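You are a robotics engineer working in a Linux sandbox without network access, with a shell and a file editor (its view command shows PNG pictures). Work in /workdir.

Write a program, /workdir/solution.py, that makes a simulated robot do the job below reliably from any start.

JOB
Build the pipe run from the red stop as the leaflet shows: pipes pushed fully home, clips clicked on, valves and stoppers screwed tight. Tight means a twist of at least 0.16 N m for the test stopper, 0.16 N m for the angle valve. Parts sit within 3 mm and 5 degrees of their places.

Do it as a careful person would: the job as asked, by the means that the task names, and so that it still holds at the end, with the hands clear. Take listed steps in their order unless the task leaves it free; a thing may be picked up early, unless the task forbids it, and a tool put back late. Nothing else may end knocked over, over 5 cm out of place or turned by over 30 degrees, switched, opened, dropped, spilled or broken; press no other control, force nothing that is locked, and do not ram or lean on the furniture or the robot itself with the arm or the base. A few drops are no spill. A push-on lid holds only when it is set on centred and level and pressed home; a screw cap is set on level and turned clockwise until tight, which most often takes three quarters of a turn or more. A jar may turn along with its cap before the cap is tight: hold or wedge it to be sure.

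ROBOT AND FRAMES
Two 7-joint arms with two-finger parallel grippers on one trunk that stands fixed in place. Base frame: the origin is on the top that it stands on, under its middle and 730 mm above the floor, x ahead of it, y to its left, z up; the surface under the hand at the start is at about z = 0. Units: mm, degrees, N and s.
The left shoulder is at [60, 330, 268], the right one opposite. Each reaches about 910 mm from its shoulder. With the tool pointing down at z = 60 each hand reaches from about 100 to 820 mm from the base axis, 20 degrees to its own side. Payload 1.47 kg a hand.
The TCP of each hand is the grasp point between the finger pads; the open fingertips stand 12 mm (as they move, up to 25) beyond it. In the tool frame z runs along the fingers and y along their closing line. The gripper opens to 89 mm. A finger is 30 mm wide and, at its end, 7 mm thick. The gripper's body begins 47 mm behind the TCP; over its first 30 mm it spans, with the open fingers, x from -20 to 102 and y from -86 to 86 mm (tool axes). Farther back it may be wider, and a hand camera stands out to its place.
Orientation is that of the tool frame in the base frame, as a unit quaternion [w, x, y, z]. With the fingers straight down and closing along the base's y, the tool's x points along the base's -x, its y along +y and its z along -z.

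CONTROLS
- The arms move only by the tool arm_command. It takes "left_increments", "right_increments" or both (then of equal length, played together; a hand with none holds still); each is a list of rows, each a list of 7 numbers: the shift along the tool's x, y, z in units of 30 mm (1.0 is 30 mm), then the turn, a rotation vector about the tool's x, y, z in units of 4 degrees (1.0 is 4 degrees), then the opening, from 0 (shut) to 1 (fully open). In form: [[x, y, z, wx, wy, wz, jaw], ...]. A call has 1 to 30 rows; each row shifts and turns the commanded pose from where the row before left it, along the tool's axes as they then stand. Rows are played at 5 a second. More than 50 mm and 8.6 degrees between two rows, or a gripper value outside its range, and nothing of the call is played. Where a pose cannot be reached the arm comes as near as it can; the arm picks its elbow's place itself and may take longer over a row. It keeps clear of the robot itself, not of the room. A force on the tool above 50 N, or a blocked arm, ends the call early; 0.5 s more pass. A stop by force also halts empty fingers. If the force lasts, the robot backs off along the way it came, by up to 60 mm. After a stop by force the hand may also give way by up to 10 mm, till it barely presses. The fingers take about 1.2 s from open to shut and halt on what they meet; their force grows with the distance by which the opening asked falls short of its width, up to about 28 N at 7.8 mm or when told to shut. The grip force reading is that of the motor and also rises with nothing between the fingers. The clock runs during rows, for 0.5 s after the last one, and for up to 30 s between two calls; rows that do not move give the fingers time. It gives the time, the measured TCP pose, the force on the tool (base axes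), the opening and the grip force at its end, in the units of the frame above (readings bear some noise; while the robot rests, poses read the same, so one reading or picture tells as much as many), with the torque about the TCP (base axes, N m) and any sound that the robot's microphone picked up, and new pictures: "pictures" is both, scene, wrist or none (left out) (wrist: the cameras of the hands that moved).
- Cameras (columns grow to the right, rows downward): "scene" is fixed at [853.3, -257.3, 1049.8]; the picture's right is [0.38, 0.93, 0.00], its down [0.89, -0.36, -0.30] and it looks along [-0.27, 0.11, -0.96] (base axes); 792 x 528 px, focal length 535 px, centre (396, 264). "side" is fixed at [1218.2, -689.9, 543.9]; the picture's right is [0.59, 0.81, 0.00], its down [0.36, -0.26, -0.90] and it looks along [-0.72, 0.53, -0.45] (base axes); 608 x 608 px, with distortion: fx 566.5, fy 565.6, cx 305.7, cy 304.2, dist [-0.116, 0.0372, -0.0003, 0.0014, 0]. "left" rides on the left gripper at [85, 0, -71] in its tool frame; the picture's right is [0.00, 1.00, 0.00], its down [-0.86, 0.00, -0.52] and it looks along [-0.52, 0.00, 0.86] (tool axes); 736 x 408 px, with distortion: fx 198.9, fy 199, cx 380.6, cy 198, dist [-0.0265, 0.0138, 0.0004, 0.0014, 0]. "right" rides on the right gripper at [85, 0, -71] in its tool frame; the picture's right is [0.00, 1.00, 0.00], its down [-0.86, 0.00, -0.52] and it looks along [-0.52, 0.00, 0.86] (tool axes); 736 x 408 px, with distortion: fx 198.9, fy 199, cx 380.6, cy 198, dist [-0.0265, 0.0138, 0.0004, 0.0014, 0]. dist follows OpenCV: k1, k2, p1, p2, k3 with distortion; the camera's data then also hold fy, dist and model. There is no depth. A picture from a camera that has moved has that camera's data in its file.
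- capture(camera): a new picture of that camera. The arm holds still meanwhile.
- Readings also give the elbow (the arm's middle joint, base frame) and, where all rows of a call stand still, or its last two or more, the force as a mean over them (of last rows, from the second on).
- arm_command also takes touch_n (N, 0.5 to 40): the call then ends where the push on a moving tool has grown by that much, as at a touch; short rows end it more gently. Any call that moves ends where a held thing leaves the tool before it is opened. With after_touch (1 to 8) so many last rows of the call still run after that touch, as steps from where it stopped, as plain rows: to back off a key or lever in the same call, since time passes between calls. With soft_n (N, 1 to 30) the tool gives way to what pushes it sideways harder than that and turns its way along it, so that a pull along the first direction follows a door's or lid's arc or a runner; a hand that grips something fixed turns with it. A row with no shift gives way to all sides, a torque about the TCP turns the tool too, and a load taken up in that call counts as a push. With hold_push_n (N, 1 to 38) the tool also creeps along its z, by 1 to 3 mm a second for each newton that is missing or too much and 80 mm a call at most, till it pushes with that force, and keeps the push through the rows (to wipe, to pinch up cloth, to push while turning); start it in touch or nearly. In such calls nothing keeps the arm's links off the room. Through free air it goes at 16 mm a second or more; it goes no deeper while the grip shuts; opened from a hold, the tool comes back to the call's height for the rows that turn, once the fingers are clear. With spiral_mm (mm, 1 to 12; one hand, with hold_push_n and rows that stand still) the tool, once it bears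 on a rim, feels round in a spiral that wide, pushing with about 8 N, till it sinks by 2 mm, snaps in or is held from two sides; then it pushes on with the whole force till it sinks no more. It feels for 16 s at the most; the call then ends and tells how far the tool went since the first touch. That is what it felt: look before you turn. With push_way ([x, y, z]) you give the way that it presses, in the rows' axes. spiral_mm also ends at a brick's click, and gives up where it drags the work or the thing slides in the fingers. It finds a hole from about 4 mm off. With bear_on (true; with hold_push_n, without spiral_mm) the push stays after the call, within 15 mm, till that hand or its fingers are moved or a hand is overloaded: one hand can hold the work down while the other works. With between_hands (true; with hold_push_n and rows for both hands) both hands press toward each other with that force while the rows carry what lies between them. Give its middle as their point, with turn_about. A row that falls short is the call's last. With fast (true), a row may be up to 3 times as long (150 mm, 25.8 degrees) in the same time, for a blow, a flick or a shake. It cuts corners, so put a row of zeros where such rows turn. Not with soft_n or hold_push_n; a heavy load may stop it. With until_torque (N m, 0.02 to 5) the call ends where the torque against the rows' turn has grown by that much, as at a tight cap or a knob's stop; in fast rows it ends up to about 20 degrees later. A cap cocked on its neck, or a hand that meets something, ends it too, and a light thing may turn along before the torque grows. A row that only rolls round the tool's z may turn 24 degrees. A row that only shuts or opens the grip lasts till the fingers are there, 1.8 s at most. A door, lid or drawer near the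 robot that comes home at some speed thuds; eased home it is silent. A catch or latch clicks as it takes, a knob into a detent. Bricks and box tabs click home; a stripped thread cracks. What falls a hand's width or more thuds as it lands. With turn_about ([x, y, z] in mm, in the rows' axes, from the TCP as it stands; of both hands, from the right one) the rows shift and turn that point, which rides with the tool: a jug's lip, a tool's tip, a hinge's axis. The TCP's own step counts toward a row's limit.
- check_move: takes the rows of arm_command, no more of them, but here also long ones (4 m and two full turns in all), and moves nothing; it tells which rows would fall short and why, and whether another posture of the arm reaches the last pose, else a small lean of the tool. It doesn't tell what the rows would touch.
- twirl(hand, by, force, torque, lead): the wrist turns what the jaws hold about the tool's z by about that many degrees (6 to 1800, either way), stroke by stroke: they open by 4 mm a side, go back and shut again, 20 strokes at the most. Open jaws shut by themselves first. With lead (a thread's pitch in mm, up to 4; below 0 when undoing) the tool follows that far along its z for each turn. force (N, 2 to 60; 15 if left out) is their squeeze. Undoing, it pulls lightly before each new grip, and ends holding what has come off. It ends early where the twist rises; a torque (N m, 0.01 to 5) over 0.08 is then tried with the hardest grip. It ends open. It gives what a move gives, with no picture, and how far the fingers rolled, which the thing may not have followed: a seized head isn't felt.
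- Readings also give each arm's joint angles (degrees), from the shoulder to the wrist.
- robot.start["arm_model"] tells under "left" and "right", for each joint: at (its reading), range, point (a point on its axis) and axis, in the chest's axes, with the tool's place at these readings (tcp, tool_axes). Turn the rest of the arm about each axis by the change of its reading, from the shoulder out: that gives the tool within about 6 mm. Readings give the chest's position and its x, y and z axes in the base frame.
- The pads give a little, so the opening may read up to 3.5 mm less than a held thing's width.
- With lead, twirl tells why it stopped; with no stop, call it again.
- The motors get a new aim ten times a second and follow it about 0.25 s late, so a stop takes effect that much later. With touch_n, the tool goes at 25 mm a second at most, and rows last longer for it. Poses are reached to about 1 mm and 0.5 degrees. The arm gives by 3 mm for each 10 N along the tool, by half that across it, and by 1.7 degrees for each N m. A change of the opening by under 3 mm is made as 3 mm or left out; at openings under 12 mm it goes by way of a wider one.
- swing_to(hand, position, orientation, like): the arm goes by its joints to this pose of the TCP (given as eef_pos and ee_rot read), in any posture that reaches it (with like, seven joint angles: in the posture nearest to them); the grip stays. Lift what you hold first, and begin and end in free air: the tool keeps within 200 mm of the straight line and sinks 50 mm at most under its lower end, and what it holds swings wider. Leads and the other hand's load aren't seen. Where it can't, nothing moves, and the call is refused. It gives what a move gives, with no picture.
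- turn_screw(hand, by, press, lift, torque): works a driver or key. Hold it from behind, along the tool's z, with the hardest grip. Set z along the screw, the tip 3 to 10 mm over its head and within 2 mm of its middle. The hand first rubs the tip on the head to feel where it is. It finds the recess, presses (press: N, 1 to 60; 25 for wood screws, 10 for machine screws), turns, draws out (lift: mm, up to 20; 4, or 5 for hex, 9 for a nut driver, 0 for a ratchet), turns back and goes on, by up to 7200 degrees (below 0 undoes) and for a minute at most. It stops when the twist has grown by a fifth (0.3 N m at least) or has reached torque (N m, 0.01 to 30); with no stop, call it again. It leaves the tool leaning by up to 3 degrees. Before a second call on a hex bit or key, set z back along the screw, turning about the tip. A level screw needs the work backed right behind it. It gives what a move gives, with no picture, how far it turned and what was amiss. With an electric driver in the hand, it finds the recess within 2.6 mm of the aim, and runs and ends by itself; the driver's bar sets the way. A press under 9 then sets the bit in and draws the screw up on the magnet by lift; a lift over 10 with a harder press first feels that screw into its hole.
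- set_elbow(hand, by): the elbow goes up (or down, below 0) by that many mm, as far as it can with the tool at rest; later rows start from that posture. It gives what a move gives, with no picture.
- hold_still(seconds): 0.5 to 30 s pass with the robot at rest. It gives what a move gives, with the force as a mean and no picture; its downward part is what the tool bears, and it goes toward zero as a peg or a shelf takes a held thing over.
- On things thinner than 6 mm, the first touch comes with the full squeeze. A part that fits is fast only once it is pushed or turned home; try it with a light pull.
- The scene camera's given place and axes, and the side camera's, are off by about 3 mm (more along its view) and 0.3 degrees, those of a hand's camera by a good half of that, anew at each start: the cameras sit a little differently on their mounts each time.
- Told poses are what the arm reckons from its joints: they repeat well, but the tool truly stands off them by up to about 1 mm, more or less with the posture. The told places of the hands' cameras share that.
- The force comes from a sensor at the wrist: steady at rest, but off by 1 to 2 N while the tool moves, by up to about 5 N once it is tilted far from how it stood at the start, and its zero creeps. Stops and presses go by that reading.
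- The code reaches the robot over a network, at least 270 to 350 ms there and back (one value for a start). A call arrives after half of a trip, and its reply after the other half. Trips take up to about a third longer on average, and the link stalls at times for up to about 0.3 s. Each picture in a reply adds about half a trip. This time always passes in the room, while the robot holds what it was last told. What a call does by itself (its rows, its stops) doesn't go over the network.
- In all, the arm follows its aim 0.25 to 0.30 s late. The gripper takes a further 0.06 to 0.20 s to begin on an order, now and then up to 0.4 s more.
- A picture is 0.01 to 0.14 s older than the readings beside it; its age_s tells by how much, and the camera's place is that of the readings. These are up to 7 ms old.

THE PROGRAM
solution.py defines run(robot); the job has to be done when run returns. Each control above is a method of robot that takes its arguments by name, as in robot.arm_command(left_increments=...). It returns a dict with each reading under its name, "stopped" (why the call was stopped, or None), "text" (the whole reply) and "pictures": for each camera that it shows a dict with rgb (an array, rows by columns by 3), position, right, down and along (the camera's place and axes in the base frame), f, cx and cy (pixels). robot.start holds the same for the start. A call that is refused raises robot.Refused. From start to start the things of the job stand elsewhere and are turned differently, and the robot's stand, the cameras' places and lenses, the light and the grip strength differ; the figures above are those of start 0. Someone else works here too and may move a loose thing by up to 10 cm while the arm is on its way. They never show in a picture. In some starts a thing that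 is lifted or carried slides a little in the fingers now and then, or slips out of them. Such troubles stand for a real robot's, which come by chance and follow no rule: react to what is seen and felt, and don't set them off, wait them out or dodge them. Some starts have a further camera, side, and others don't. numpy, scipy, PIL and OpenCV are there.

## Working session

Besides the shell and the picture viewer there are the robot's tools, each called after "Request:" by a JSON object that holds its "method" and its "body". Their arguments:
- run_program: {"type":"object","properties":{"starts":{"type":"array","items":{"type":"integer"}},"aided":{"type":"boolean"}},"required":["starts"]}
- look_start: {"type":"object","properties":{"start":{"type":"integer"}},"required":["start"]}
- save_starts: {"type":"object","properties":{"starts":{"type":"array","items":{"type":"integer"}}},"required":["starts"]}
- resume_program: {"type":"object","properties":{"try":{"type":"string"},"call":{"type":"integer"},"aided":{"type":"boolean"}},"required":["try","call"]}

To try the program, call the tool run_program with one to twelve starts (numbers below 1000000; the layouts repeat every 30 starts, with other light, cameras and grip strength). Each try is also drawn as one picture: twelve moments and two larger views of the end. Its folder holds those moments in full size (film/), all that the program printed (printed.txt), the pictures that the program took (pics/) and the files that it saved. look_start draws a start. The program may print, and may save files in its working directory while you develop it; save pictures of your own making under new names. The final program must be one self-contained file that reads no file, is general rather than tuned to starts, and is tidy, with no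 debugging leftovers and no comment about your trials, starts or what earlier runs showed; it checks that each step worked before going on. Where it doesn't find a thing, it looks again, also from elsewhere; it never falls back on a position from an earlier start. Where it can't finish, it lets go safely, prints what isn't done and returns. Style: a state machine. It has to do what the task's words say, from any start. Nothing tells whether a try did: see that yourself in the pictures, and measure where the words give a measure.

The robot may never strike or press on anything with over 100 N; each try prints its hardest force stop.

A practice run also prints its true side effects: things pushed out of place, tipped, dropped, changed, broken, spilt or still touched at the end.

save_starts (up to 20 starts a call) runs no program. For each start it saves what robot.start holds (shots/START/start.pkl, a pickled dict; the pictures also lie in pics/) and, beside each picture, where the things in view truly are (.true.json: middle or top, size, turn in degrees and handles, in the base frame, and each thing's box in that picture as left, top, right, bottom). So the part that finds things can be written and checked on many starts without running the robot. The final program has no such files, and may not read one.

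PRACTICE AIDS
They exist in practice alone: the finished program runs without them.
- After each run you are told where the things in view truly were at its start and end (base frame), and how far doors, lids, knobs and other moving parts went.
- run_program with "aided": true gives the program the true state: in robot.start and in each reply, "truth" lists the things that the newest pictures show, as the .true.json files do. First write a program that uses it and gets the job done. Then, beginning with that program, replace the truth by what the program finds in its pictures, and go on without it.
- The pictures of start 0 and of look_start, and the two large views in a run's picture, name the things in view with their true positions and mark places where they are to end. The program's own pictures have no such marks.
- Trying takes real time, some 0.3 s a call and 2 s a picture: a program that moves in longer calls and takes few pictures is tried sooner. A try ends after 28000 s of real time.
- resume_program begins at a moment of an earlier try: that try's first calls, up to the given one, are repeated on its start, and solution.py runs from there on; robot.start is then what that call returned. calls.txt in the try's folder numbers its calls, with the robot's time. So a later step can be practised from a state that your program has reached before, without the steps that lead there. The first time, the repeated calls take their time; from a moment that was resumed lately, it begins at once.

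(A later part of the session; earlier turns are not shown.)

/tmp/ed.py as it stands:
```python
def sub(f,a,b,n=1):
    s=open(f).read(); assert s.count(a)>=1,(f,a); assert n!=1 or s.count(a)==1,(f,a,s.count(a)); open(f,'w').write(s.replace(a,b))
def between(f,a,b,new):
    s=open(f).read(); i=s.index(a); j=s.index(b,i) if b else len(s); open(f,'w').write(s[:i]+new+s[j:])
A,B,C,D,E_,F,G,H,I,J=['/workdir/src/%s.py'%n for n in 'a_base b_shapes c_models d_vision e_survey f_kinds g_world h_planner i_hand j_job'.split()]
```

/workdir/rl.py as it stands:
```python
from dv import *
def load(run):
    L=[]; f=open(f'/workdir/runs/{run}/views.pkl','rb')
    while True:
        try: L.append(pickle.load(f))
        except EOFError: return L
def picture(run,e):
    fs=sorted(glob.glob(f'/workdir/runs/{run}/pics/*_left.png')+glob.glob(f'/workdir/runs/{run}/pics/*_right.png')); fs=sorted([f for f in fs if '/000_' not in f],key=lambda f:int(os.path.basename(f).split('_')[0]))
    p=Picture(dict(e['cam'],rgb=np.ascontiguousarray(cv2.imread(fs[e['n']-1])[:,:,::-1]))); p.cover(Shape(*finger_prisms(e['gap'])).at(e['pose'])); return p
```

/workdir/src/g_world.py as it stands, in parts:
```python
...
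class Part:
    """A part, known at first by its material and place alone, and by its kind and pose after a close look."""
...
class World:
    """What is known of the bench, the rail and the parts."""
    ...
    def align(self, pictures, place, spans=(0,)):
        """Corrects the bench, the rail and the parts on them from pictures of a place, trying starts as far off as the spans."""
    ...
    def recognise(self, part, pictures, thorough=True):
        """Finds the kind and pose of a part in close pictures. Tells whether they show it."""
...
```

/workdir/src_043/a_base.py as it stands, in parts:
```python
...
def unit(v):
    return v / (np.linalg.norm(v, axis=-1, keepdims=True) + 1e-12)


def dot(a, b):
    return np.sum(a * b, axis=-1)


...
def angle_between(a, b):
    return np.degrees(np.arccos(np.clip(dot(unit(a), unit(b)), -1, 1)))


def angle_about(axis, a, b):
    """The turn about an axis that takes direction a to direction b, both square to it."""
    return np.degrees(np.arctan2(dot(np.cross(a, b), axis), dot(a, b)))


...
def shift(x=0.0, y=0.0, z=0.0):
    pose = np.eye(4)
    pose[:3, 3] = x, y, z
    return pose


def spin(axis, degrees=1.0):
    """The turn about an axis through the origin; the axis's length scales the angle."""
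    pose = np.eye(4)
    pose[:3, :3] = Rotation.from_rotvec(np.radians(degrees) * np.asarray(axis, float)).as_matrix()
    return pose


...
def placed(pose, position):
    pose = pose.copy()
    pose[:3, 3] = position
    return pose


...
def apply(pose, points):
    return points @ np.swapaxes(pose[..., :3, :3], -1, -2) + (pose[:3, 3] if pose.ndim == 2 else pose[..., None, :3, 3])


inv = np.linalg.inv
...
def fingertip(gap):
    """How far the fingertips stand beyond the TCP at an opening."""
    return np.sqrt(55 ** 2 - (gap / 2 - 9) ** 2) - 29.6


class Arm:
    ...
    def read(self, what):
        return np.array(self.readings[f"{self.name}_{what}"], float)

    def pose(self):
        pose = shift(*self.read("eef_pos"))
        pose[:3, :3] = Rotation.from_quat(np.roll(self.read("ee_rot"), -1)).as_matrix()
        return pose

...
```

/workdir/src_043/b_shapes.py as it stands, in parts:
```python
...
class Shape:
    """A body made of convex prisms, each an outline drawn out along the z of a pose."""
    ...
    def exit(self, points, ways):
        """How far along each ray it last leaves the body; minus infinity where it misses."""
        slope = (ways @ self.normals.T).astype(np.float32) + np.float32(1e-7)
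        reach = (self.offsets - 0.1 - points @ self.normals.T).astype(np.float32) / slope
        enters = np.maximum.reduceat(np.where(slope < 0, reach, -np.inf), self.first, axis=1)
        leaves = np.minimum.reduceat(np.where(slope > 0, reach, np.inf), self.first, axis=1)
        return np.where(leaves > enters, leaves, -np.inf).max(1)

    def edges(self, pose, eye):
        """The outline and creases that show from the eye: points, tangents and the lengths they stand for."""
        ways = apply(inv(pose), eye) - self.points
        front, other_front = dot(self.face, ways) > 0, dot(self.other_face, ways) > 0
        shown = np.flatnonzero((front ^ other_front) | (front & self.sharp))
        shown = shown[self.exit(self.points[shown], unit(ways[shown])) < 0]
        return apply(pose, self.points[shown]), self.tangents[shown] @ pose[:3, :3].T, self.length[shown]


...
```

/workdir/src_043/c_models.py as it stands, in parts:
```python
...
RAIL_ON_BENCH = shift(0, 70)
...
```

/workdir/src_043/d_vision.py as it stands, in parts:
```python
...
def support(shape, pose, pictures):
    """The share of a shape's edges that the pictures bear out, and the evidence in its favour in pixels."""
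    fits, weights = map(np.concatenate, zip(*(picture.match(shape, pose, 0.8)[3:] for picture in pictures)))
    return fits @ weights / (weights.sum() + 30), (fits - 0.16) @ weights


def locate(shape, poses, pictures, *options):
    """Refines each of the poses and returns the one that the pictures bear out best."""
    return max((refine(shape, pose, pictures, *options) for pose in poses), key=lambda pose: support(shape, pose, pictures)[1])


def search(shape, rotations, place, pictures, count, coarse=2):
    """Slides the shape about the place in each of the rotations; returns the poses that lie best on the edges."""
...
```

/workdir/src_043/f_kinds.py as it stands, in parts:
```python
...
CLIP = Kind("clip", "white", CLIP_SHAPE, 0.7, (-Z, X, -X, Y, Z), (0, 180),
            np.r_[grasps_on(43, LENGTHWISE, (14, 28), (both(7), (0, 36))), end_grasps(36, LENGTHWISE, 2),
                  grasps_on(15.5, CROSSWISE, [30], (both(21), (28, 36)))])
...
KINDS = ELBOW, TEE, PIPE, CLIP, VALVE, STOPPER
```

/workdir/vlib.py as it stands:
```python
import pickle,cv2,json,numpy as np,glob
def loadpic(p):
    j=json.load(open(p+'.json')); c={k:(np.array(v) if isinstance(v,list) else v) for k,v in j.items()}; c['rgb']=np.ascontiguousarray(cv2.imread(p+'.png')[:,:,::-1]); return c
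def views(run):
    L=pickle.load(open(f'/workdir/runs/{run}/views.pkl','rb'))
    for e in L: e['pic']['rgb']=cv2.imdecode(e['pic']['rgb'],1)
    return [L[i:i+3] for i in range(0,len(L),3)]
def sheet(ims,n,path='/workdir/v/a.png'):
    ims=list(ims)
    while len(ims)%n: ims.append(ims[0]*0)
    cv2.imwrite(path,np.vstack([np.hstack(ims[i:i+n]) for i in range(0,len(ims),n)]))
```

View /tmp/a.png

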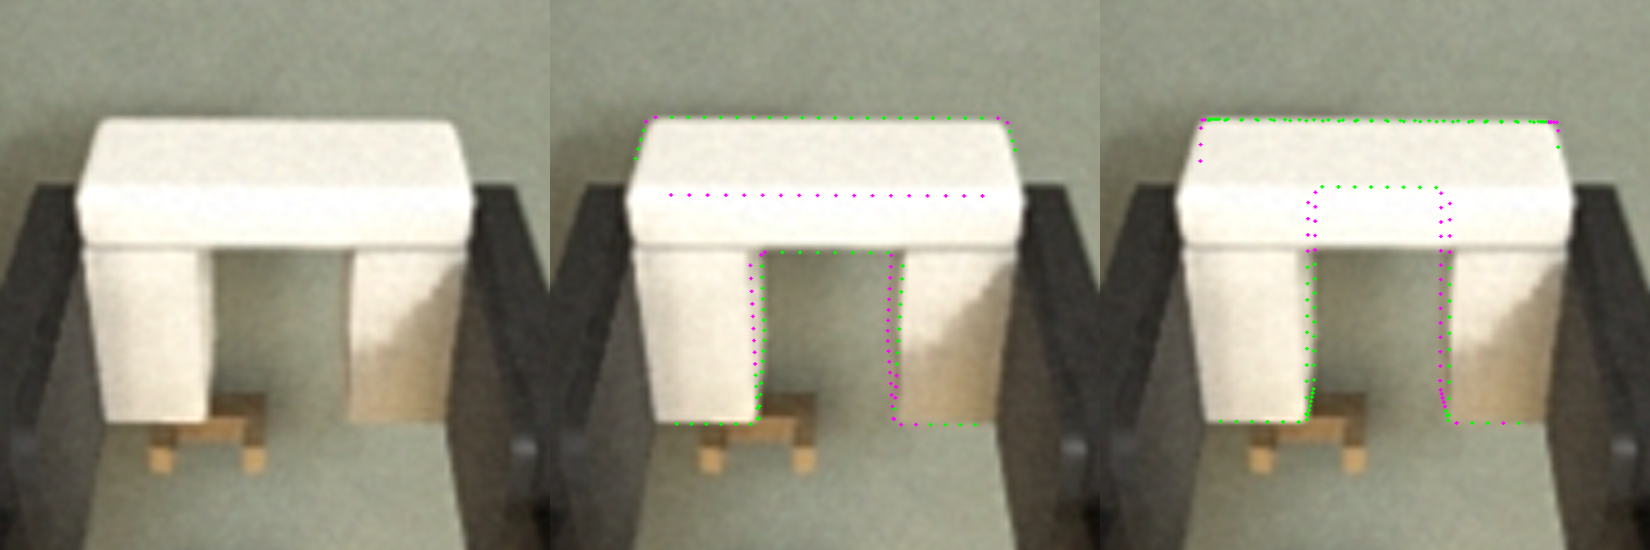

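```bash
cd /workdir; cat > /tmp/u12.py <<'E'
import re,glob
for f in sorted(glob.glob('runs/0[34]*/log.txt')):
    if f[5:8]<'037': continue
    L=open(f).read().split('\n'); st=''
    for i,l in enumerate(L):
        if l.startswith('CARRY'): st=l[6:12]
        if 'in hand firm' in l:
            a=re.search(r'plain ([\d.]+) ev (-?\d+).*?(#\d+).*err (\[.*?\]) tilt (\S+)',l); b=re.search(r'plain ([\d.]+) ev (-?\d+) (\[.*?\]) (\[.*?\]).*err (\[.*?\]) tilt (\S+)',L[i+1])
            if a and b and int(b[2])>1.15*int(a[2])+25: print(f[5:17],st,a[3],'firm',a[1],a[2],a[4],a[5],'| slid',b[1],b[2],b[4],b[5],b[6], 'SLID' if int(b[2])>1.25*int(a[2])+35 else '')
E
python /tmp/u12.py
```

```text
037_start13/ elbow  #83 firm 0.49 46 [ 0.4 -3.1  1. ] 1/11 | slid 0.78 117 [ 1. 11. -1.] [-0.  -0.2  1.2] 11/11 SLID
037_start2/l clip 1 #72 firm 0.63 114 [ 0.  -0.1  1.5] 91/90 | slid 0.87 178 [-0.  -3.6 -0.2] [-2.8  0.4 -1.4] 93/90 SLID
037_start2/l clip 1 #84 firm 0.49 75 [ 0.4 -1.   2.2] 1/1 | slid 0.74 140 [ 0.  -0.4  0.1] [-0.2  0.4  0.5] 0/1 SLID
037_start2/l clip 2 #108 firm 0.66 119 [0.6 1.5 1.6] 0/1 | slid 0.86 173 [-0.3  0.   0.2] [ 0.6  0.2 -0. ] 0/1 
037_start22/ tee 2  #54 firm 0.82 145 [ 0.1 -0.1  0.5] 2/4 | slid 0.99 193 [-0.1 -3.5 -2.2] [-0.1  0.6 -0.2] 3/4 
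037_start22/ clip 1 #92 firm 0.70 124 [ 0.3 -0.7  0. ] 0/0 | slid 0.78 168 [ 0.  -3.3 -0.2] [ 0.3 -0.9  0.3] 3/0 
037_start24/ stoppe #187 firm 0.47 23 [1.4 0.6 2.9] 1/0 | slid 0.73 57 [-0.   0.4  0. ] [0.7 0.2 0.6] 0/0 
037_start24/ stoppe #188 firm 0.23 -7 [0.4 6.1 2.1] 1/24 | slid 0.61 44 [  0.1 -28.1   0.1] [0.2 3.9 4.1] 29/24 SLID
037_start24/ stoppe #203 firm 0.31 3 [-0.5  1.4 -3.3] 95/115 | slid 0.65 44 [-0.1 10.3  0.1] [-0.8  0.2 -6.5] 106/115 SLID
037_start26/ clip 1 #75 firm 0.74 132 [ 0.2 -0.9  0.2] 0/0 | slid 0.82 178 [ 0.4 -2.8  0. ] [ 0.2 -0.4  0.5] 3/0 
037_start26/ clip 3 #96 firm 0.50 74 [ 0.1 -0.1  0.8] 0/0 | slid 0.61 117 [-0.1 -1.7  0.1] [ 0.1 -0.7 -0.3] 2/0 
037_start3/l pipe 2 #39 firm 0.53 25 [0.9 0.7 0.9] 0/8 | slid 0.86 56 [ 0.  -5.9 -0.4] [ 0.8 -0.1  4.3] 6/8 
037_start5/l clip 1 #72 firm 0.67 118 [ 0.4 -0.1  0.2] 0/0 | slid 0.77 166 [-0.3 -2.7 -0.3] [ 0.3 -0.5  0.4] 3/0 
037_start5/l clip 3 #98 firm 0.55 89 [-0.6 -1.4  2.3] 0/1 | slid 0.77 146 [0.3 0.1 0.3] [-0.6 -0.5  1. ] 0/1 
038_start13/ valve  #22 firm 0.82 59 [ 0.3 -0.4  1.4] 85/83 | slid 1.21 120 [-0.  5.  0.] [ 0.4 -0.7  1.3] 82/83 SLID
039_start101 clip 3 #101 firm 0.41 59 [0.1 0.4 0.9] 1/4 | slid 0.56 108 [-1.5 13.3  0.8] [ 0.3  4.5 -1. ] 14/4 
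039_start105 clip 1 #67 firm 0.70 125 [-0.1 -0.5  0.5] 0/0 | slid 0.81 177 [ 0.1 -2.7  0. ] [-0.1  0.1  0.7] 3/0 
039_start106 clip 3 #121 firm 0.51 76 [0.1 0.3 0.3] 0/0 | slid 0.59 113 [ 0.  -2.9 -0.2] [ 0.1 -0.3  0.7] 3/0 
039_start106 valve  #159 firm 0.40 -7 [-0.8 -1.3  4.7] 0/0 | slid 0.80 52 [-0.2 -0.9  0.1] [-0.8 -0.7  1.8] 1/0 SLID
039_start111 clip 3 #83 firm 0.57 87 [-0.9  1.   0.3] 0/2 | slid 0.72 142 [ 0.1 -8.2 -0.1] [-0.9 -0.1  0.2] 8/2 
039_start115 clip 1 #69 firm 0.64 110 [ 0.4 -0.7  1.1] 0/0 | slid 0.76 162 [-0.4 -2.9 -0.2] [ 0.9 -0.2  1.3] 3/0 
039_start115 clip 2 #82 firm 0.67 124 [ 0.2 -0.   0.6] 90/90 | slid 0.77 173 [  0.2 -33.7   0.1] [ 0.4 -2.7 -4.9] 124/90 
040_start110 clip 1 #90 firm 0.68 125 [-0.5  0.5  0.6] 91/90 | slid 0.83 187 [  0.2 -33.    0. ] [-0.4 -1.5 -3.7] 123/90 
040_start110 clip 3 #121 firm 0.42 52 [-1.8  0.1  0.3] 0/1 | slid 0.54 93 [ -0.2 -10.5   0.3] [-1.7 -1.6 -0.4] 10/1 
040_start114 clip 3 #91 firm 0.54 91 [ 0.4 -0.4  1.1] 90/90 | slid 0.64 133 [ -0.1 -32.8  -0.1] [-1.1  1.3 -3.8] 123/90 
040_start118 clip 2 #86 firm 0.76 153 [0.3 0.8 2.2] 91/90 | slid 0.99 210 [ 0.3 -2.9  0.3] [ 0.3 -1.5 -0.1] 93/90 
040_start119 valve  #129 firm 0.63 30 [-1.  -0.3  3.2] 1/0 | slid 1.29 143 [ 0.1  0.  -0.2] [-0.9  0.8 -0.4] 0/0 SLID
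040_start121 clip 1 #67 firm 0.52 83 [ 1.  -0.   1.5] 91/90 | slid 0.76 144 [ 0.1 -3.6  0.1] [-1.5  0.5 -1.1] 94/90 SLID
040_start121 clip 3 #104 firm 0.50 80 [-0.   0.5  0.6] 1/8 | slid 0.75 151 [-0.1  5.7  0.1] [-0.   1.7  0.9] 6/8 SLID
040_start126 clip 1 #73 firm 0.61 98 [-0.4 -0.9  0.8] 0/0 | slid 0.71 142 [-0.  -2.8 -0. ] [-0.4 -1.3  0.9] 3/0 
040_start127 clip 1 #70 firm 0.64 77 [-0.3  0.6 -0.6] 0/0 | slid 0.99 124 [-0.1 22.6  0. ] [ 2.3 -6.2 -1.3] 23/0 
040_start128 clip 1 #76 firm 0.67 113 [ 0.6 -0.7  0.2] 0/1 | slid 0.75 155 [-0.3 -2.4 -0.1] [ 0.5 -1.   0.3] 3/1 
040_start129 clip 1 #72 firm 0.73 133 [ 0.9 -1.   1.4] 0/0 | slid 0.84 184 [ 0.3 -2.6  0.1] [ 0.9 -0.2  1.5] 3/0 
042_start110 clip 1 #77 firm 0.68 126 [-0.2  1.2  0.3] 91/90 | slid 0.93 192 [ 0.2 -3.4  0. ] [-0.1 -1.2 -2.4] 93/90 
042_start124 clip 3 #124 firm 0.42 51 [-0.1  0.8 -0.3] 0/0 | slid 0.53 96 [-0.1  0.8  0.2] [-0.1  1.  -6.9] 1/0 
042_start127 clip 1 #72 firm 0.70 122 [ 0.2 -0.5  0.1] 0/0 | slid 0.80 171 [ 0.1 -2.4  0.1] [ 0.3 -0.7  0.2] 2/0 
042_start130 clip 1 #67 firm 0.69 117 [-0.5 -0.3 -0.1] 0/0 | slid 0.78 161 [-0.1 -2.1  0.1] [-0.6 -0.4 -0.1] 2/0 
042_start132 clip 1 #70 firm 0.50 71 [0.4 1.2 3.2] 90/88 | slid 0.66 114 [-0.2 -5.  -0.2] [0.5 0.7 3.5] 95/88 
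042_start133 elbow  #62 firm 1.06 206 [ 0.3  1.1 -0.4] 1/1 | slid 1.21 279 [-0.7 -1.6 -0.4] [-0.1  1.1 -0.5] 2/1 
042_start133 clip 1 #76 firm 0.62 100 [ 0.5 -1.4 -0. ] 0/0 | slid 0.71 143 [ 0.4 -3.6 -0.1] [ 0.6 -1.7  0.2] 4/0 
042_start133 clip 2 #84 firm 0.61 108 [0.5 0.1 1.2] 90/90 | slid 0.80 178 [  0.2 -32.7   0.2] [ 0.6 -2.1 -3.6] 123/90 SLID
042_start133 clip 3 #103 firm 0.76 150 [-0.   1.4  0.4] 91/90 | slid 0.94 202 [-0.2 -3.2 -0.2] [-1.4  0.7 -1.3] 93/90 
042_start134 clip 3 #110 firm 0.66 136 [-0.7 -0.5  2.7] 89/90 | slid 0.81 182 [-0.  -2.4 -0.1] [-1.5  1.4 -1.1] 92/90 
042_start137 clip 1 #82 firm 0.68 85 [1.  0.4 0.8] 0/0 | slid 1.01 128 [-0.1 22.4 -0. ] [ 1.  -5.7  2.7] 22/0 
042_start137 valve  #134 firm 0.68 33 [0.  0.5 0.7] 1/3 | slid 0.91 65 [-0.1  2.8 -0.4] [ 0.1  1.2 -2.6] 3/3 
042_start137 stoppe #176 firm 0.20 -12 [0.5 0.4 5. ] 1/1 | slid 1.05 100 [ 0.  -1.6 -0. ] [ 0.2 -0.   1.1] 1/1 SLID
043_start132 valve  #114 firm 0.30 -22 [0.5 1.1 6.9] 0/1 | slid 1.01 87 [ 0.2 -1.3 -0. ] [0.6 0.4 2. ] 1/1 SLID
043_start141 clip 1 #82 firm 0.64 109 [ 0.2 -0.3  0.8] 1/0 | slid 0.74 157 [ 0.2 -3.5 -0.2] [ 0.2 -0.3  1.1] 4/0 
043_start141 valve  #135 firm 0.41 -8 [ 0.5 -1.2  6.7] 0/1 | slid 0.91 71 [ 0.   0.5 -0.1] [ 0.6 -0.7  0.3] 0/1 SLID
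043_start142 clip 1 #92 firm 0.67 113 [-0.  -0.1  0.7] 90/90 | slid 0.77 159 [  0.2 -36.2   0.6] [-0.1 -3.2 -4.9] 126/90 
043_start142 clip 2 #113 firm 0.72 143 [-0.4 -1.6  1.7] 89/85 | slid 0.95 204 [ 0.2 -4.2  0.4] [-0.  -1.2 -0. ] 85/85 
043_start145 clip 1 #75 firm 0.68 115 [-0.1 -1.6 -0.1] 0/0 | slid 0.79 166 [ 0.1 -3.3  0.2] [-0.2 -1.   0.2] 3/0 
043_start145 clip 1 #76 firm 0.68 116 [-0.5 -1.3  0.5] 0/0 | slid 0.79 165 [ 0.2 -3.3  0.1] [-0.5 -0.7  0.8] 3/0 
043_start145 clip 2 #86 firm 0.59 102 [ 0.1 -0.2 -0.1] 91/90 | slid 0.77 169 [  0.3 -33.1   0.5] [ 0.3 -2.1 -4.5] 124/90 SLID
043_start145 clip 2 #92 firm 0.55 89 [0.6 0.7 1.5] 90/90 | slid 0.73 157 [  0.3 -33.5   0.3] [ 0.8 -1.4 -3.1] 124/90 SLID
043_start146 clip 3 #106 firm 0.50 72 [-0.4  0.4  0.1] 1/0 | slid 0.57 108 [-0.1  0.7 -0.6] [-0.4  1.8 -6.7] 1/0 
043_start147 clip 1 #73 firm 0.69 116 [1.2 0.  1.1] 0/0 | slid 0.77 159 [ 0.2 -3.8  0.2] [ 1.3 -0.2  1.4] 4/0 
043_start150 clip 2 #91 firm 0.59 105 [ 0.5 -0.5  1.1] 91/90 | slid 0.75 153 [-0.1 -4.6 -0.2] [ 0.1 -0.2  1.6] 94/90 
043_start150 clip 3 #112 firm 0.41 57 [0.6 0.3 4.1] 0/3 | slid 0.69 139 [-0.   3.2  0.1] [0.6 1.  0.6] 3/3 SLID
043_start152 clip 1 #73 firm 0.54 89 [ 0.2 -0.3  1. ] 91/90 | slid 0.78 149 [ 0.  -3.8 -0.3] [-2.9  0.1 -2. ] 94/90 SLID
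```

```bash
cd /workdir; export OMP_NUM_THREADS=1 OPENBLAS_NUM_THREADS=1; cat > /tmp/u13.py <<'E'
import sys,re; sys.path.insert(0,'/workdir')
from rl import *
GR=[0.0]
def edges(self, pose, eye):
    ways = unit(apply(inv(pose), eye) - self.points)
    a, b = dot(self.face, ways), dot(self.other_face, ways)
    shown = np.flatnonzero(((a > 0) ^ (b > 0)) | (self.sharp & (np.minimum(a, b) > GR[0])))
    shown = shown[self.exit(self.points[shown], ways[shown]) < 0]
    return apply(pose, self.points[shown]), self.tangents[shown] @ pose[:3, :3].T, self.length[shown]
Shape.edges=edges
K={k.name:k for k in KINDS}
for run in sys.argv[1:]:
    L=load(run); log=open(f'runs/{run}/log.txt').read().split('\n'); hop=None
    for i,l in enumerate(log):
        if l.startswith('  hop'): hop=re.search(r'hop (\w+) .*width (\d+) .*?\[(.*?)\]',l)
        if 'in hand firm' in l and hop:
            kind=K[hop[1]]; g=kind.grasps; pos=np.array(hop[3].split(),float); wid=int(hop[2]); hop=None
            m=re.search(r'ev (-?\d+).*#(\d+) at \[(.*?)\] err \[(.*?)\] tilt (\S+)',l)
            if not m: continue
            b=re.search(r'ev (-?\d+)',log[i+1])
            if kind is not CLIP and int(b[1])<1.1*int(m[1])+15: continue
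            e=L[int(m[2])-1]; p=picture(run,e); tool=e['pose']; at=np.array(m[3].split(),float); true=at-np.array(m[4].split(),float)
            cand=[tool@inv(gp) for gp in g['pose'][(np.abs(g['pose'][:,:3,3]-pos).max(1)<.6)&(np.abs(g['width']-wid)<.6)]]
            cand=[c for c in cand if np.linalg.norm(apply(c,kind.shape.middle)-at)<3.5 and abs(angle_between(c[:3,2],Z)-int(m[5].split('/')[0]))<4]
            if not cand: continue
            pads=tool@shift(z=fingertip(e['gap'])-9); out=[]
            for GR[0] in (0,.05,.1):
                firm=locate(kind.shape,cand,[p],(0.6,0.4,0.6,0.7,1,1),pads)
                plumb = pads @ spin(Y, angle_about(pads[:3, 1], pads[:3, 2], -Z))
                starts = [plumb @ shift(z=sag) @ spin(Y, turn) @ inv(plumb) @ firm for sag, turn in product((0, 4, 8), range(-24, 25, 8))]
                slid = locate(kind.shape, starts, [p], (0.8, 0.4, 3, 0.7, 8, 1), plumb)
                a,c=support(kind.shape,firm,[p])[1],support(kind.shape,slid,[p])[1]
                out.append('%4.0f %4.0f m%4.0f t%3.0f/%3.0f e%.1f/%.1f'%(a,c,c-1.25*a-35,angle_between(firm[:3,2],Z),angle_between(slid[:3,2],Z),*[np.linalg.norm(apply(x,kind.shape.middle)-true) for x in (firm,slid)]))
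            print(run[2:],kind.name[:5],m[2],'true',m[5].split('/')[1],'|',' | '.join(out),flush=True)
E
R=($(ls runs | grep '^04[023]')); (python /tmp/u13.py ${R[@]:0:18} > /tmp/o1.txt &  python /tmp/u13.py ${R[@]:18} > /tmp/o2.txt; wait); cat /tmp/o1.txt /tmp/o2.txt > /tmp/o.txt; wc -l /tmp/o.txt; python - <<'E'
import re
for l in open('/tmp/o.txt'):
    if max(map(int,re.findall(r'm *(-?\d+) t',l)))>-22: print(l,end='')
E
```

```text
230 /tmp/o.txt
0_start110 clip 90 true 90 |  136  187 m -18 t 91/123 e1.2/4.8 |  136  186 m -19 t 91/ 94 e1.2/3.2 |  104  153 m -12 t 91/ 94 e1.3/3.4
0_start110 clip 121 true 1 |   44   90 m  -1 t  0/ 26 e2.9/2.6 |   44   90 m  -0 t  0/ 26 e2.9/2.6 |   45   81 m  -9 t  0/ 10 e3.0/1.6
0_start114 clip 91 true 90 |   85  133 m  -9 t 90/ 93 e1.7/0.6 |   87  133 m -11 t 90/ 93 e1.7/0.6 |   72  121 m  -4 t 90/ 93 e1.7/0.7
0_start118 clip 86 true 90 |  154  210 m -18 t 91/ 93 e2.4/1.8 |  154  210 m -18 t 91/ 93 e2.4/1.8 |  125  179 m -12 t 91/ 93 e2.4/1.9
0_start118 clip 91 true 0 |  103  146 m -18 t  0/  1 e3.5/2.0 |  103  146 m -18 t  0/  1 e3.5/2.0 |  102  141 m -21 t  0/  1 e3.5/1.9
0_start119 valve 129 true 0 |   12  141 m  91 t  1/  1 e2.6/0.9 |   12  141 m  91 t  1/  1 e2.6/0.9 |   13  141 m  90 t  1/  1 e2.6/0.9
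0_start121 pipe 35 true 8 |   23   48 m -16 t  1/  6 e1.3/4.2 |   23   47 m -17 t  1/  6 e1.3/4.2 |   23   47 m -17 t  1/  6 e1.3/4.2
0_start121 clip 67 true 90 |   83  145 m   6 t 91/ 94 e2.2/1.6 |   83  145 m   6 t 91/ 94 e2.2/1.6 |   86  143 m   1 t 91/ 95 e2.2/2.0
0_start121 valve 114 true 1 |   52   81 m -20 t  1/  3 e0.5/1.7 |   51   83 m -16 t  1/  3 e0.5/1.6 |   49   79 m -18 t  1/  3 e0.5/1.7
0_start126 clip 73 true 0 |  100  145 m -15 t  0/  3 e1.2/1.2 |  100  105 m -55 t  0/ 13 e1.2/3.3 |   74   78 m -50 t  0/  2 e1.2/1.2
0_start127 clip 70 true 0 |   78  124 m  -8 t  0/ 23 e0.6/6.9 |   78   80 m -52 t  0/  1 e0.6/1.1 |   75   80 m -48 t  0/ 10 e0.6/2.8
0_start128 stopp 170 true 96 |   43   68 m -21 t 91/ 98 e2.4/1.8 |   44   68 m -21 t 91/ 98 e2.4/1.8 |   44   68 m -21 t 91/ 98 e2.4/1.8
0_start129 clip 72 true 0 |  135  185 m -18 t  0/  3 e2.1/2.1 |  135  141 m -62 t  0/  2 e2.1/2.1 |  109  116 m -55 t  0/  2 e2.1/2.1
0_start129 clip 90 true 0 |   95  131 m -22 t  0/  9 e1.5/0.9 |   95  131 m -22 t  0/  9 e1.5/0.9 |   83  119 m -20 t  0/  9 e1.6/0.8
2_start104 clip 119 true 90 |  109  148 m -23 t 91/ 92 e1.2/2.1 |  109  148 m -23 t 91/ 92 e1.2/2.1 |   96  139 m -16 t 91/ 92 e1.1/2.2
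2_start110 clip 77 true 90 |  139  192 m -16 t 91/ 93 e1.0/2.7 |  139  192 m -16 t 91/ 93 e1.0/2.7 |  112  162 m -13 t 91/ 93 e1.1/2.7
2_start110 clip 82 true 3 |   77  110 m -21 t  1/  3 e2.4/2.4 |   76  105 m -25 t  1/  3 e2.4/2.4 |   72  104 m -21 t  1/  3 e2.4/2.4
2_start124 pipe 68 true 11 |   21   43 m -17 t  1/  6 e1.5/3.2 |   22   44 m -18 t  1/  6 e1.5/3.2 |   22   44 m -18 t  1/  6 e1.5/3.2
2_start124 clip 124 true 0 |   52   97 m  -4 t  0/  1 e0.6/7.2 |   52   76 m -25 t  0/ 26 e0.6/4.5 |   44   59 m -32 t  0/ 26 e0.7/4.4
2_start127 clip 72 true 0 |  116  170 m -11 t  0/  2 e0.6/0.7 |  116  129 m -51 t  0/  1 e0.6/0.6 |   89  102 m -44 t  0/  1 e0.7/0.7
2_start130 clip 67 true 0 |  109  156 m -15 t  0/  3 e1.5/1.2 |  109  123 m -48 t  0/  5 e1.5/1.2 |   80   86 m -48 t  0/  1 e1.5/1.3
2_start132 pipe 35 true 7 |    7   32 m -11 t  0/  5 e1.2/2.7 |    8   33 m -12 t  0/  5 e1.2/2.7 |    8   33 m -12 t  0/  5 e1.2/2.7
2_start132 clip 70 true 88 |   70  112 m -11 t 90/ 95 e3.8/3.9 |   66  106 m -12 t 90/ 95 e3.9/4.1 |   57   95 m -11 t 90/ 95 e3.9/4.0
2_start133 pipe 19 true 4 |   73  106 m -20 t  1/  4 e1.2/1.0 |   73  106 m -19 t  1/  4 e1.2/0.9 |   72  106 m -19 t  1/  4 e1.2/0.9
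2_start133 elbow 62 true 1 |  199  275 m  -9 t  1/  2 e1.7/1.5 |  196  221 m -58 t  1/  2 e1.7/1.5 |  191  216 m -58 t  1/  2 e1.7/1.5
2_start133 clip 84 true 90 |  109  178 m   6 t 90/123 e2.0/3.8 |  109  166 m  -5 t 90/ 93 e2.0/2.4 |   81  139 m   3 t 90/ 93 e1.9/2.4
2_start133 clip 103 true 90 |  151  201 m -23 t 91/ 93 e2.0/2.0 |  151  201 m -23 t 91/ 93 e2.0/2.0 |  112  162 m -13 t 91/ 93 e1.8/1.7
2_start135 clip 93 true 0 |   57   99 m  -8 t  0/  0 e1.9/7.0 |   57   95 m -12 t  0/ 10 e1.9/2.2 |   43   79 m -10 t  0/ 10 e1.9/2.2
2_start137 clip 82 true 0 |   83  129 m -10 t  0/ 23 e1.2/6.4 |   83   91 m -47 t  0/ 10 e1.2/2.7 |   79   87 m -47 t  0/  9 e1.2/2.1
2_start137 valve 134 true 3 |   38   70 m -13 t  1/  3 e0.8/0.9 |   36   72 m  -9 t  1/  3 e0.8/0.9 |   38   69 m -13 t  1/  3 e0.8/0.9
2_start137 stopp 176 true 1 |   -3   99 m  68 t  0/  2 e4.6/1.3 |   -3   99 m  68 t  0/  2 e4.6/1.3 |   -3   99 m  68 t  0/  2 e4.6/1.3
3_start132 clip 70 true 90 |   78  124 m  -8 t 90/ 98 e1.5/3.1 |   76  117 m -14 t 90/ 98 e1.5/3.1 |   62  105 m  -7 t 90/ 93 e1.5/2.5
3_start132 valve 114 true 1 |  -14   61 m  45 t  0/  4 e7.5/2.2 |  -14   65 m  48 t  0/  4 e7.5/2.3 |  -14   66 m  49 t  0/  4 e7.5/2.3
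3_start136 clip 89 true 90 |  122  168 m -19 t 91/ 93 e1.1/1.5 |  122  168 m -19 t 91/ 93 e1.1/1.5 |   94  139 m -13 t 91/ 93 e1.1/1.5
3_start136 clip 107 true 0 |  100  135 m -26 t  0/ 10 e0.5/0.8 |  100  135 m -26 t  0/ 10 e0.5/0.8 |   77  110 m -21 t  0/ 10 e0.5/0.7
3_start136 valve 115 true 84 |   57   92 m -15 t 85/ 83 e6.6/6.1 |   57   89 m -16 t 85/ 83 e6.6/6.1 |   57   92 m -15 t 85/ 83 e6.6/6.1
3_start139 pipe 35 true 8 |   60   90 m -21 t  0/  4 e0.9/1.3 |   60   90 m -21 t  0/  4 e0.9/1.3 |   60   90 m -21 t  0/  4 e0.9/1.3
3_start139 valve 124 true 1 |   43   77 m -12 t  1/ 10 e0.4/4.8 |   41   66 m -20 t  1/ 12 e0.4/5.8 |   37   67 m -14 t  1/ 13 e0.4/5.9
3_start141 clip 82 true 0 |  108  156 m -14 t  1/  4 e1.1/1.3 |  108  116 m -54 t  1/  3 e1.1/1.0 |   88   94 m -51 t  1/  3 e1.1/1.1
3_start141 clip 98 true 1 |   99  137 m -22 t  0/  2 e0.7/0.8 |   99  130 m -28 t  0/  8 e0.7/1.1 |   71  103 m -20 t  0/  8 e0.8/1.2
3_start141 valve 135 true 1 |  -20   49 m  39 t  1/  3 e6.5/2.9 |  -20   66 m  56 t  1/  1 e6.7/2.1 |  -19   67 m  56 t  1/  1 e6.7/2.2
3_start142 clip 92 true 90 |  115  161 m -18 t 90/126 e0.3/6.3 |  103  140 m -24 t 90/ 87 e0.3/0.9 |   86  120 m -22 t 90/ 87 e0.4/0.8
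3_start143 clip 88 true 90 |  126  166 m -27 t 91/ 92 e1.8/0.8 |  113  153 m -23 t 91/ 93 e1.7/0.9 |   99  145 m -14 t 91/ 88 e1.7/1.1
3_start145 clip 75 true 0 |  116  166 m -14 t  0/  3 e1.2/0.6 |  116  121 m -58 t  0/  2 e1.2/0.7 |   92   93 m -56 t  0/  1 e1.2/1.1
3_start145 clip 86 true 90 |  101  172 m  10 t 91/124 e0.3/4.9 |  101  162 m   0 t 91/ 94 e0.3/1.9 |   83  142 m   4 t 91/ 94 e0.2/2.8
3_start145 clip 92 true 90 |   88  156 m  10 t 90/124 e1.1/4.0 |   88  125 m -21 t 90/ 93 e1.1/2.3 |   75  111 m -18 t 90/ 93 e1.1/2.5
3_start146 clip 106 true 0 |   74  108 m -20 t  0/  1 e0.9/6.8 |   74   91 m -37 t  0/ 27 e0.9/4.3 |   63   78 m -35 t  1/ 27 e0.9/4.2
3_start147 pipe 35 true 7 |   56   91 m -14 t  0/  4 e0.9/0.8 |   56   91 m -14 t  0/  4 e0.9/0.8 |   57   91 m -15 t  0/  4 e0.9/0.8
3_start147 valve 102 true 87 |   99  138 m -21 t 87/ 85 e0.3/0.8 |   99  138 m -21 t 87/ 85 e0.3/0.8 |   99  138 m -21 t 87/ 85 e0.3/0.8
3_start150 clip 91 true 90 |  109  155 m -17 t 91/ 93 e1.1/1.4 |  109  155 m -17 t 91/ 93 e1.1/1.4 |  106  153 m -15 t 91/ 93 e1.2/1.5
3_start152 clip 73 true 90 |   94  148 m  -5 t 91/ 94 e1.2/3.3 |   94  148 m  -5 t 91/ 94 e1.2/3.3 |   84  138 m  -3 t 91/ 94 e1.2/3.3
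3_start152 valve 123 true 1 |   32   63 m -12 t  0/  2 e1.3/2.2 |   31   62 m -12 t  0/  4 e1.3/2.5 |   32   62 m -13 t  0/  2 e1.3/2.3
```

```bash
cd /workdir; export OMP_NUM_THREADS=1 OPENBLAS_NUM_THREADS=1; cat > /tmp/e2.py <<'E'
exec(open('/tmp/ed.py').read())
sub(B,'''        ways = apply(inv(pose), eye) - self.points
        front, other_front = dot(self.face, ways) > 0, dot(self.other_face, ways) > 0
        shown = np.flatnonzero((front ^ other_front) | (front & self.sharp))
        shown = shown[self.exit(self.points[shown], unit(ways[shown])) < 0]
''','''        ways = unit(apply(inv(pose), eye) - self.points)
        facing, other_facing = dot(self.face, ways), dot(self.other_face, ways)
        distinct = np.minimum(facing, other_facing) > 0.05      # a crease of a face seen edge-on merges with the outline
        shown = np.flatnonzero(((facing > 0) ^ (other_facing > 0)) | (self.sharp & distinct))
        shown = shown[self.exit(self.points[shown], ways[shown]) < 0]
''')
E
python /tmp/e2.py; cat > /tmp/u14.py <<'E'
import sys,re,os; sys.path.insert(0,'/workdir')
from rl import *
os.chdir('/tmp'); 
import dv
for run in sys.argv[1:]:
    os.chdir('/workdir'); L=load(run); log=open(f'runs/{run}/log.txt').read().split('\n'); tb=[t['centre'] for e in L for t in e['truth'] if 'board' in t['name']][-1]
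    for i,l in enumerate(log):
        m=re.search(r'recognise (\w+) (\w+) plain ([\d.]+) ev (\d+) .*#(\d+) at \[(.*?)\]',l)
        if m and log[i-1].startswith('FIND'):
            n=int(m[5]); pics=[picture(run,L[k-1]) for k in (n-2,n-1,n)]; at=np.array(m[6].split(),float)
            w=World(); w.bench=placed(spin(Z,90),(*tb[:2],0)); w.rail=w.bench@RAIL_ON_BENCH; part=Part(m[1],at+(3,-4,0)); w.parts=[part]
            os.chdir('/tmp'); w.align(pics,at); ok=w.recognise(part,pics); os.chdir('/workdir')
            if ok:
                pics=[picture(run,L[k-1]) for k in (n-2,n-1,n)]; s,ev=support(part.kind.shape,part.pose,pics)
                print(run,m[2],m[3],m[4],'->',part.kind.name,'%.2f %.0f'%(s/part.kind.plain,ev),(part.place-at).round(1),flush=True)
            else: print(run,m[2],m[3],m[4],'-> none')
E
(python /tmp/u14.py 043_start145 043_start150 > /tmp/o1.txt &  python /tmp/u14.py 043_start141 043_start147 > /tmp/o2.txt; wait); cat /tmp/o1.txt /tmp/o2.txt | cut -c8-
```

```text
rt145 elbow 1.12 1000 -> elbow 1.11 957 [-0.1  0.1  0.1]
rt145 pipe 0.98 386 -> pipe 0.99 387 [ 0.5 -0.3  0.1]
rt145 tee 1.09 996 -> tee 1.07 943 [ 0.   0.1 -0.2]
rt145 pipe 1.15 488 -> pipe 1.13 472 [-0.4  0.5 -0.5]
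rt145 tee 1.12 1076 -> tee 1.12 1051 [-0.3 -0.3  0.3]
rt145 pipe 1.27 564 -> pipe 1.26 554 [ 0.3  0.3 -0.3]
rt145 elbow 0.93 649 -> elbow 0.93 649 [-0.3  0.3  0.4]
rt145 clip 1.00 836 -> clip 1.00 810 [-0.1 -0.4 -0.4]
rt145 clip 1.07 860 -> clip 1.01 764 [ 0.2 -0.1  0. ]
rt145 clip 0.98 833 -> clip 0.95 806 [ 0.  -0.2 -0.2]
rt145 clip 1.03 852 -> clip 0.99 817 [ 0.1  0.2 -0.1]
rt145 clip 0.97 836 -> clip 0.95 814 [-0.2 -0.4 -0.1]
rt145 clip 1.03 868 -> clip 1.03 832 [-0.5  0.3 -0.3]
rt145 clip 0.82 536 -> clip 0.82 538 [-0.3  0.4  0.4]
rt145 clip 1.05 932 -> clip 1.03 881 [ 0.5 -0.3 -0. ]
rt145 clip 1.07 919 -> clip 1.08 894 [-0.3 -0.4 -0. ]
rt145 clip 0.81 470 -> clip 0.83 451 [ 0.1  0.3 -0.1]
rt145 valve 1.00 323 -> valve 0.95 283 [-0.2 -0.2 -0.6]
rt145 valve 0.94 287 -> valve 0.88 259 [-0.  -4.2  4.8]
rt145 valve 0.93 373 -> valve 0.89 343 [-0.1 -0.5 -0.2]
rt145 valve 0.96 296 -> valve 0.96 298 [0.3 0.2 0.3]
rt145 valve 1.22 417 -> valve 1.21 399 [-0.1 -0.2  0.4]
rt145 valve 1.13 570 -> valve 0.87 330 [-1.6 -3.4  0.2]
rt145 stopper 1.04 443 -> stopper 1.04 434 [-0.2 -0.1 -0.5]
rt145 stopper 0.99 544 -> stopper 0.97 515 [0.3 0.4 0.2]
rt145 stopper 1.10 495 -> stopper 1.11 467 [-0.3  0.1 -0.3]
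rt145 stopper 1.06 609 -> stopper 1.05 594 [ 0.5 -0.1  0.1]
rt150 tee 1.10 1139 -> tee 1.06 1059 [-0.3  0.4 -0.3]
rt150 elbow 1.07 918 -> elbow 1.07 900 [-0.3 -0.4 -0.2]
rt150 pipe 1.06 445 -> pipe 1.05 437 [0.5 0.4 0.6]
rt150 tee 1.09 1070 -> tee 1.06 1024 [-0.3 -0.1 -0.1]
rt150 pipe 1.14 491 -> pipe 1.11 476 [0.5 0.1 0.3]
rt150 elbow 0.93 804 -> elbow 0.94 791 [ 0.4 -0.3  0.3]
rt150 tee 0.94 834 -> tee 0.93 791 [-0.4 -0.4  0.1]
rt150 pipe 1.03 425 -> pipe 1.05 437 [-0.5 -0.5 -0.3]
rt150 elbow 0.94 812 -> elbow 0.93 789 [0.5 0.2 0.4]
rt150 clip 1.07 910 -> clip 1.09 902 [ 0.4 -0.2 -0.2]
rt150 clip 1.10 949 -> clip 1.10 927 [-0.3  0.3 -0.2]
rt150 clip 0.99 876 -> clip 0.99 877 [-0.1  0.1  0.4]
rt150 clip 1.03 915 -> clip 1.00 884 [-0.2  0.5 -0.3]
rt150 clip 1.06 956 -> clip 1.02 919 [-0.4  0.4 -0.5]
rt150 clip 0.93 599 -> clip 0.94 589 [-0.4 -0.   0.1]
rt150 clip 1.02 885 -> clip 1.00 833 [-0.2  0.5 -0. ]
rt150 valve 1.08 369 -> valve 1.08 369 [0.3 0.2 0.2]
rt150 valve 0.99 455 -> valve 0.86 331 [-0.5  0.  -0.3]
rt150 valve 1.09 354 -> valve 1.10 349 [0.  0.1 0.4]
rt150 valve 0.90 357 -> valve 0.55 58 [0.8 1.1 0.2]
rt150 valve 0.89 231 -> valve 0.87 233 [-0.8 -0.4  0.9]
rt150 valve 1.08 380 -> valve 1.08 365 [-0.1 -0.3 -0.1]
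rt150 valve 0.69 170 -> valve 0.73 210 [ 5.6  2.6 -0.7]
rt150 stopper 1.11 497 -> stopper 1.08 423 [-0.4 -0.3 -0.3]
rt150 stopper 1.05 477 -> stopper 1.04 470 [-0.2  0.4  0.4]
rt150 stopper 1.08 639 -> stopper 1.05 598 [ 0.2 -0.4 -0.1]
rt150 stopper 0.82 316 -> stopper 0.82 308 [ 0.1 -0.5 -0. ]
rt150 stopper 0.78 291 -> stopper 0.77 287 [0.4 0.4 0.4]
rt150 stopper 0.87 437 -> stopper 0.86 421 [ 0.2 -0.  -0.2]
rt141 tee 1.08 1108 -> tee 1.10 1101 [ 0.1  0.  -0.3]
rt141 elbow 1.09 973 -> elbow 1.09 954 [ 0.   0.2 -0.1]
rt141 pipe 1.05 426 -> pipe 1.07 437 [-0.1 -0.4  0.4]
rt141 tee 1.09 1119 -> tee 1.09 1112 [ 0.4 -0.4 -0.3]
rt141 pipe 1.18 531 -> pipe 1.17 524 [-0.4 -0.2  0.2]
rt141 tee 1.07 996 -> tee 1.07 951 [-0.2  0.4 -0.3]
rt141 pipe 0.93 353 -> pipe 0.91 341 [-0.3  0.4 -1. ]
rt141 elbow 1.00 891 -> elbow 0.98 845 [ 0.2 -0.1 -0.3]
rt141 clip 1.02 877 -> clip 1.01 819 [-0.3 -0.5  0.3]
rt141 clip 0.92 783 -> clip 0.91 753 [-0.1  0.2 -0.2]
rt141 clip 1.04 863 -> clip 1.03 858 [-0.3  0.  -0.5]
rt141 valve 0.91 274 -> valve 0.88 266 [3.3 1.  5.5]
rt141 valve 0.92 406 -> valve 0.77 258 [-0.1  0.7 -0.3]
rt141 valve 1.06 364 -> valve 1.05 350 [-0.3 -0.2 -0.4]
rt141 valve 0.98 312 -> valve 0.96 295 [-0.5  0.2 -0.1]
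rt141 valve 1.04 390 -> valve 1.03 398 [-2.1 -2.5  1.4]
rt141 valve 0.99 465 -> valve 0.90 377 [-0.4  0.4  0.2]
rt141 valve 0.99 343 -> valve 0.99 336 [0.4 0.1 0.1]
rt141 valve 0.87 337 -> valve 0.82 286 [ 0.1 -0.3 -0. ]
rt141 stopper 1.08 468 -> stopper 1.08 468 [ 0.4 -0.2 -0.4]
rt141 stopper 0.95 542 -> stopper 0.93 508 [ 0.4 -0.2  0.1]
rt141 stopper 0.99 417 -> stopper 0.99 413 [ 0.3 -0.3 -0. ]
rt141 stopper 0.82 407 -> stopper 0.81 389 [-0.2  0.5 -0.3]
rt147 tee 0.92 846 -> tee 0.92 828 [ 0.2 -0.   0. ]
rt147 elbow 1.03 852 -> elbow 1.01 779 [ 0.1 -0.4 -0.3]
rt147 pipe 1.00 397 -> pipe 1.00 391 [ 0.3  0.5 -0.5]
rt147 tee 0.94 858 -> tee 0.94 857 [ 0.2 -0.3 -0.1]
rt147 pipe 1.16 487 -> pipe 1.17 483 [ 0.5 -0.2 -0.3]
rt147 elbow 0.95 744 -> elbow 0.95 715 [-0.3 -0.4 -0.4]
rt147 tee 1.12 1032 -> tee 1.13 1023 [ 0.1 -0.3 -0.5]
rt147 pipe 1.19 506 -> pipe 1.16 490 [-0.1 -0.3  0. ]
rt147 elbow 1.01 811 -> elbow 0.99 771 [-0.3  0.3 -0.1]
rt147 clip 0.31 10 -> clip 0.84 588 [  7.8 -39.4  -8.2]
rt147 clip 1.05 828 -> clip 1.00 761 [-0.1 -0.4 -0. ]
rt147 clip 1.02 905 -> clip 1.02 858 [ 0.  -0.2 -0.2]
rt147 clip 0.87 518 -> clip 0.83 479 [ 0.  -0.   0.2]
rt147 clip 0.97 794 -> clip 0.95 739 [ 0.1 -0.3 -0.3]
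rt147 valve 1.12 382 -> valve 1.12 371 [-0.  -0.4 -0.2]
rt147 valve 0.92 267 -> valve 0.91 253 [ 0.1  0.2 -0.5]
rt147 valve 0.87 329 -> valve 0.57 74 [-0.2  1.2 -0.4]
rt147 valve 0.90 263 -> valve 0.89 253 [ 0.3 -0.3  0.2]
rt147 valve 0.98 407 -> valve 0.91 351 [-0.2  0.3 -0.1]
rt147 stopper 1.09 483 -> stopper 1.08 474 [-0.1  0.3  0.4]
rt147 stopper 0.99 538 -> stopper 0.99 520 [ 0.2  0.1 -0.2]
rt147 stopper 1.09 458 -> stopper 1.09 459 [-0.2  0.3 -0.1]
rt147 stopper 1.01 546 -> stopper 1.00 537 [-0.1 -0.4  0.4]
```

```bash
cd /workdir; export OMP_NUM_THREADS=1 OPENBLAS_NUM_THREADS=1; cat > /tmp/u15.py <<'E'
import sys,re,os; sys.path.insert(0,'/workdir')
from rl import *
GR=[0.0]
def edges(self, pose, eye):
    ways = unit(apply(inv(pose), eye) - self.points)
    a, b = dot(self.face, ways), dot(self.other_face, ways)
    shown = np.flatnonzero(((a > 0) ^ (b > 0)) | (self.sharp & (np.minimum(a, b) > GR[0])))
    shown = shown[self.exit(self.points[shown], ways[shown]) < 0]
    return apply(pose, self.points[shown]), self.tangents[shown] @ pose[:3, :3].T, self.length[shown]
Shape.edges=edges
for run in sys.argv[1:]:
    os.chdir('/workdir'); L=load(run); log=open(f'runs/{run}/log.txt').read().split('\n'); tb=[t['centre'] for e in L for t in e['truth'] if 'board' in t['name']][-1]
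    for i,l in enumerate(log):
        m=re.search(r'recognise (\w+) (valve) plain ([\d.]+) ev (\d+) .*#(\d+) at \[(.*?)\] err \[(.*?)\] tilt (\S+)',l)
        if m and log[i-1].startswith('FIND'):
            n=int(m[5]); at=np.array(m[6].split(),float); true=at-np.array(m[7].split(),float); out=[]
            if np.linalg.norm(at-true)>20: continue
            for GR[0] in (0,.05):
                pics=[picture(run,L[k-1]) for k in (n-2,n-1,n)]
                w=World(); w.bench=placed(spin(Z,90),(*tb[:2],0)); w.rail=w.bench@RAIL_ON_BENCH; part=Part(m[1],at+(3,-4,0)); w.parts=[part]
                os.chdir('/tmp'); w.align(pics,at); ok=w.recognise(part,pics); x=open('log.txt').read().split('\n')[-2].split(); os.chdir('/workdir')
                out.append('%s %s e%.1f'%(x[4],x[6],np.linalg.norm(part.place-true)) if ok else 'none')
            print(run[9:],m[8],m[3],m[4],'e%.1f'%np.linalg.norm(at-true),'|',' | '.join(out),flush=True)
E
R=($(ls runs | grep '^043')); (timeout 560 python /tmp/u15.py ${R[@]:0:6} > /tmp/o1.txt &  mkdir -p /tmp/w2; sed "s#'/tmp')#'/tmp/w2')#" /tmp/u15.py > /tmp/u15b.py; timeout 560 python /tmp/u15b.py ${R[@]:6} > /tmp/o2.txt; wait); cat /tmp/o1.txt /tmp/o2.txt | paste - - | column -t | cut -c1-200
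```

```text
bash: column: command not found
```

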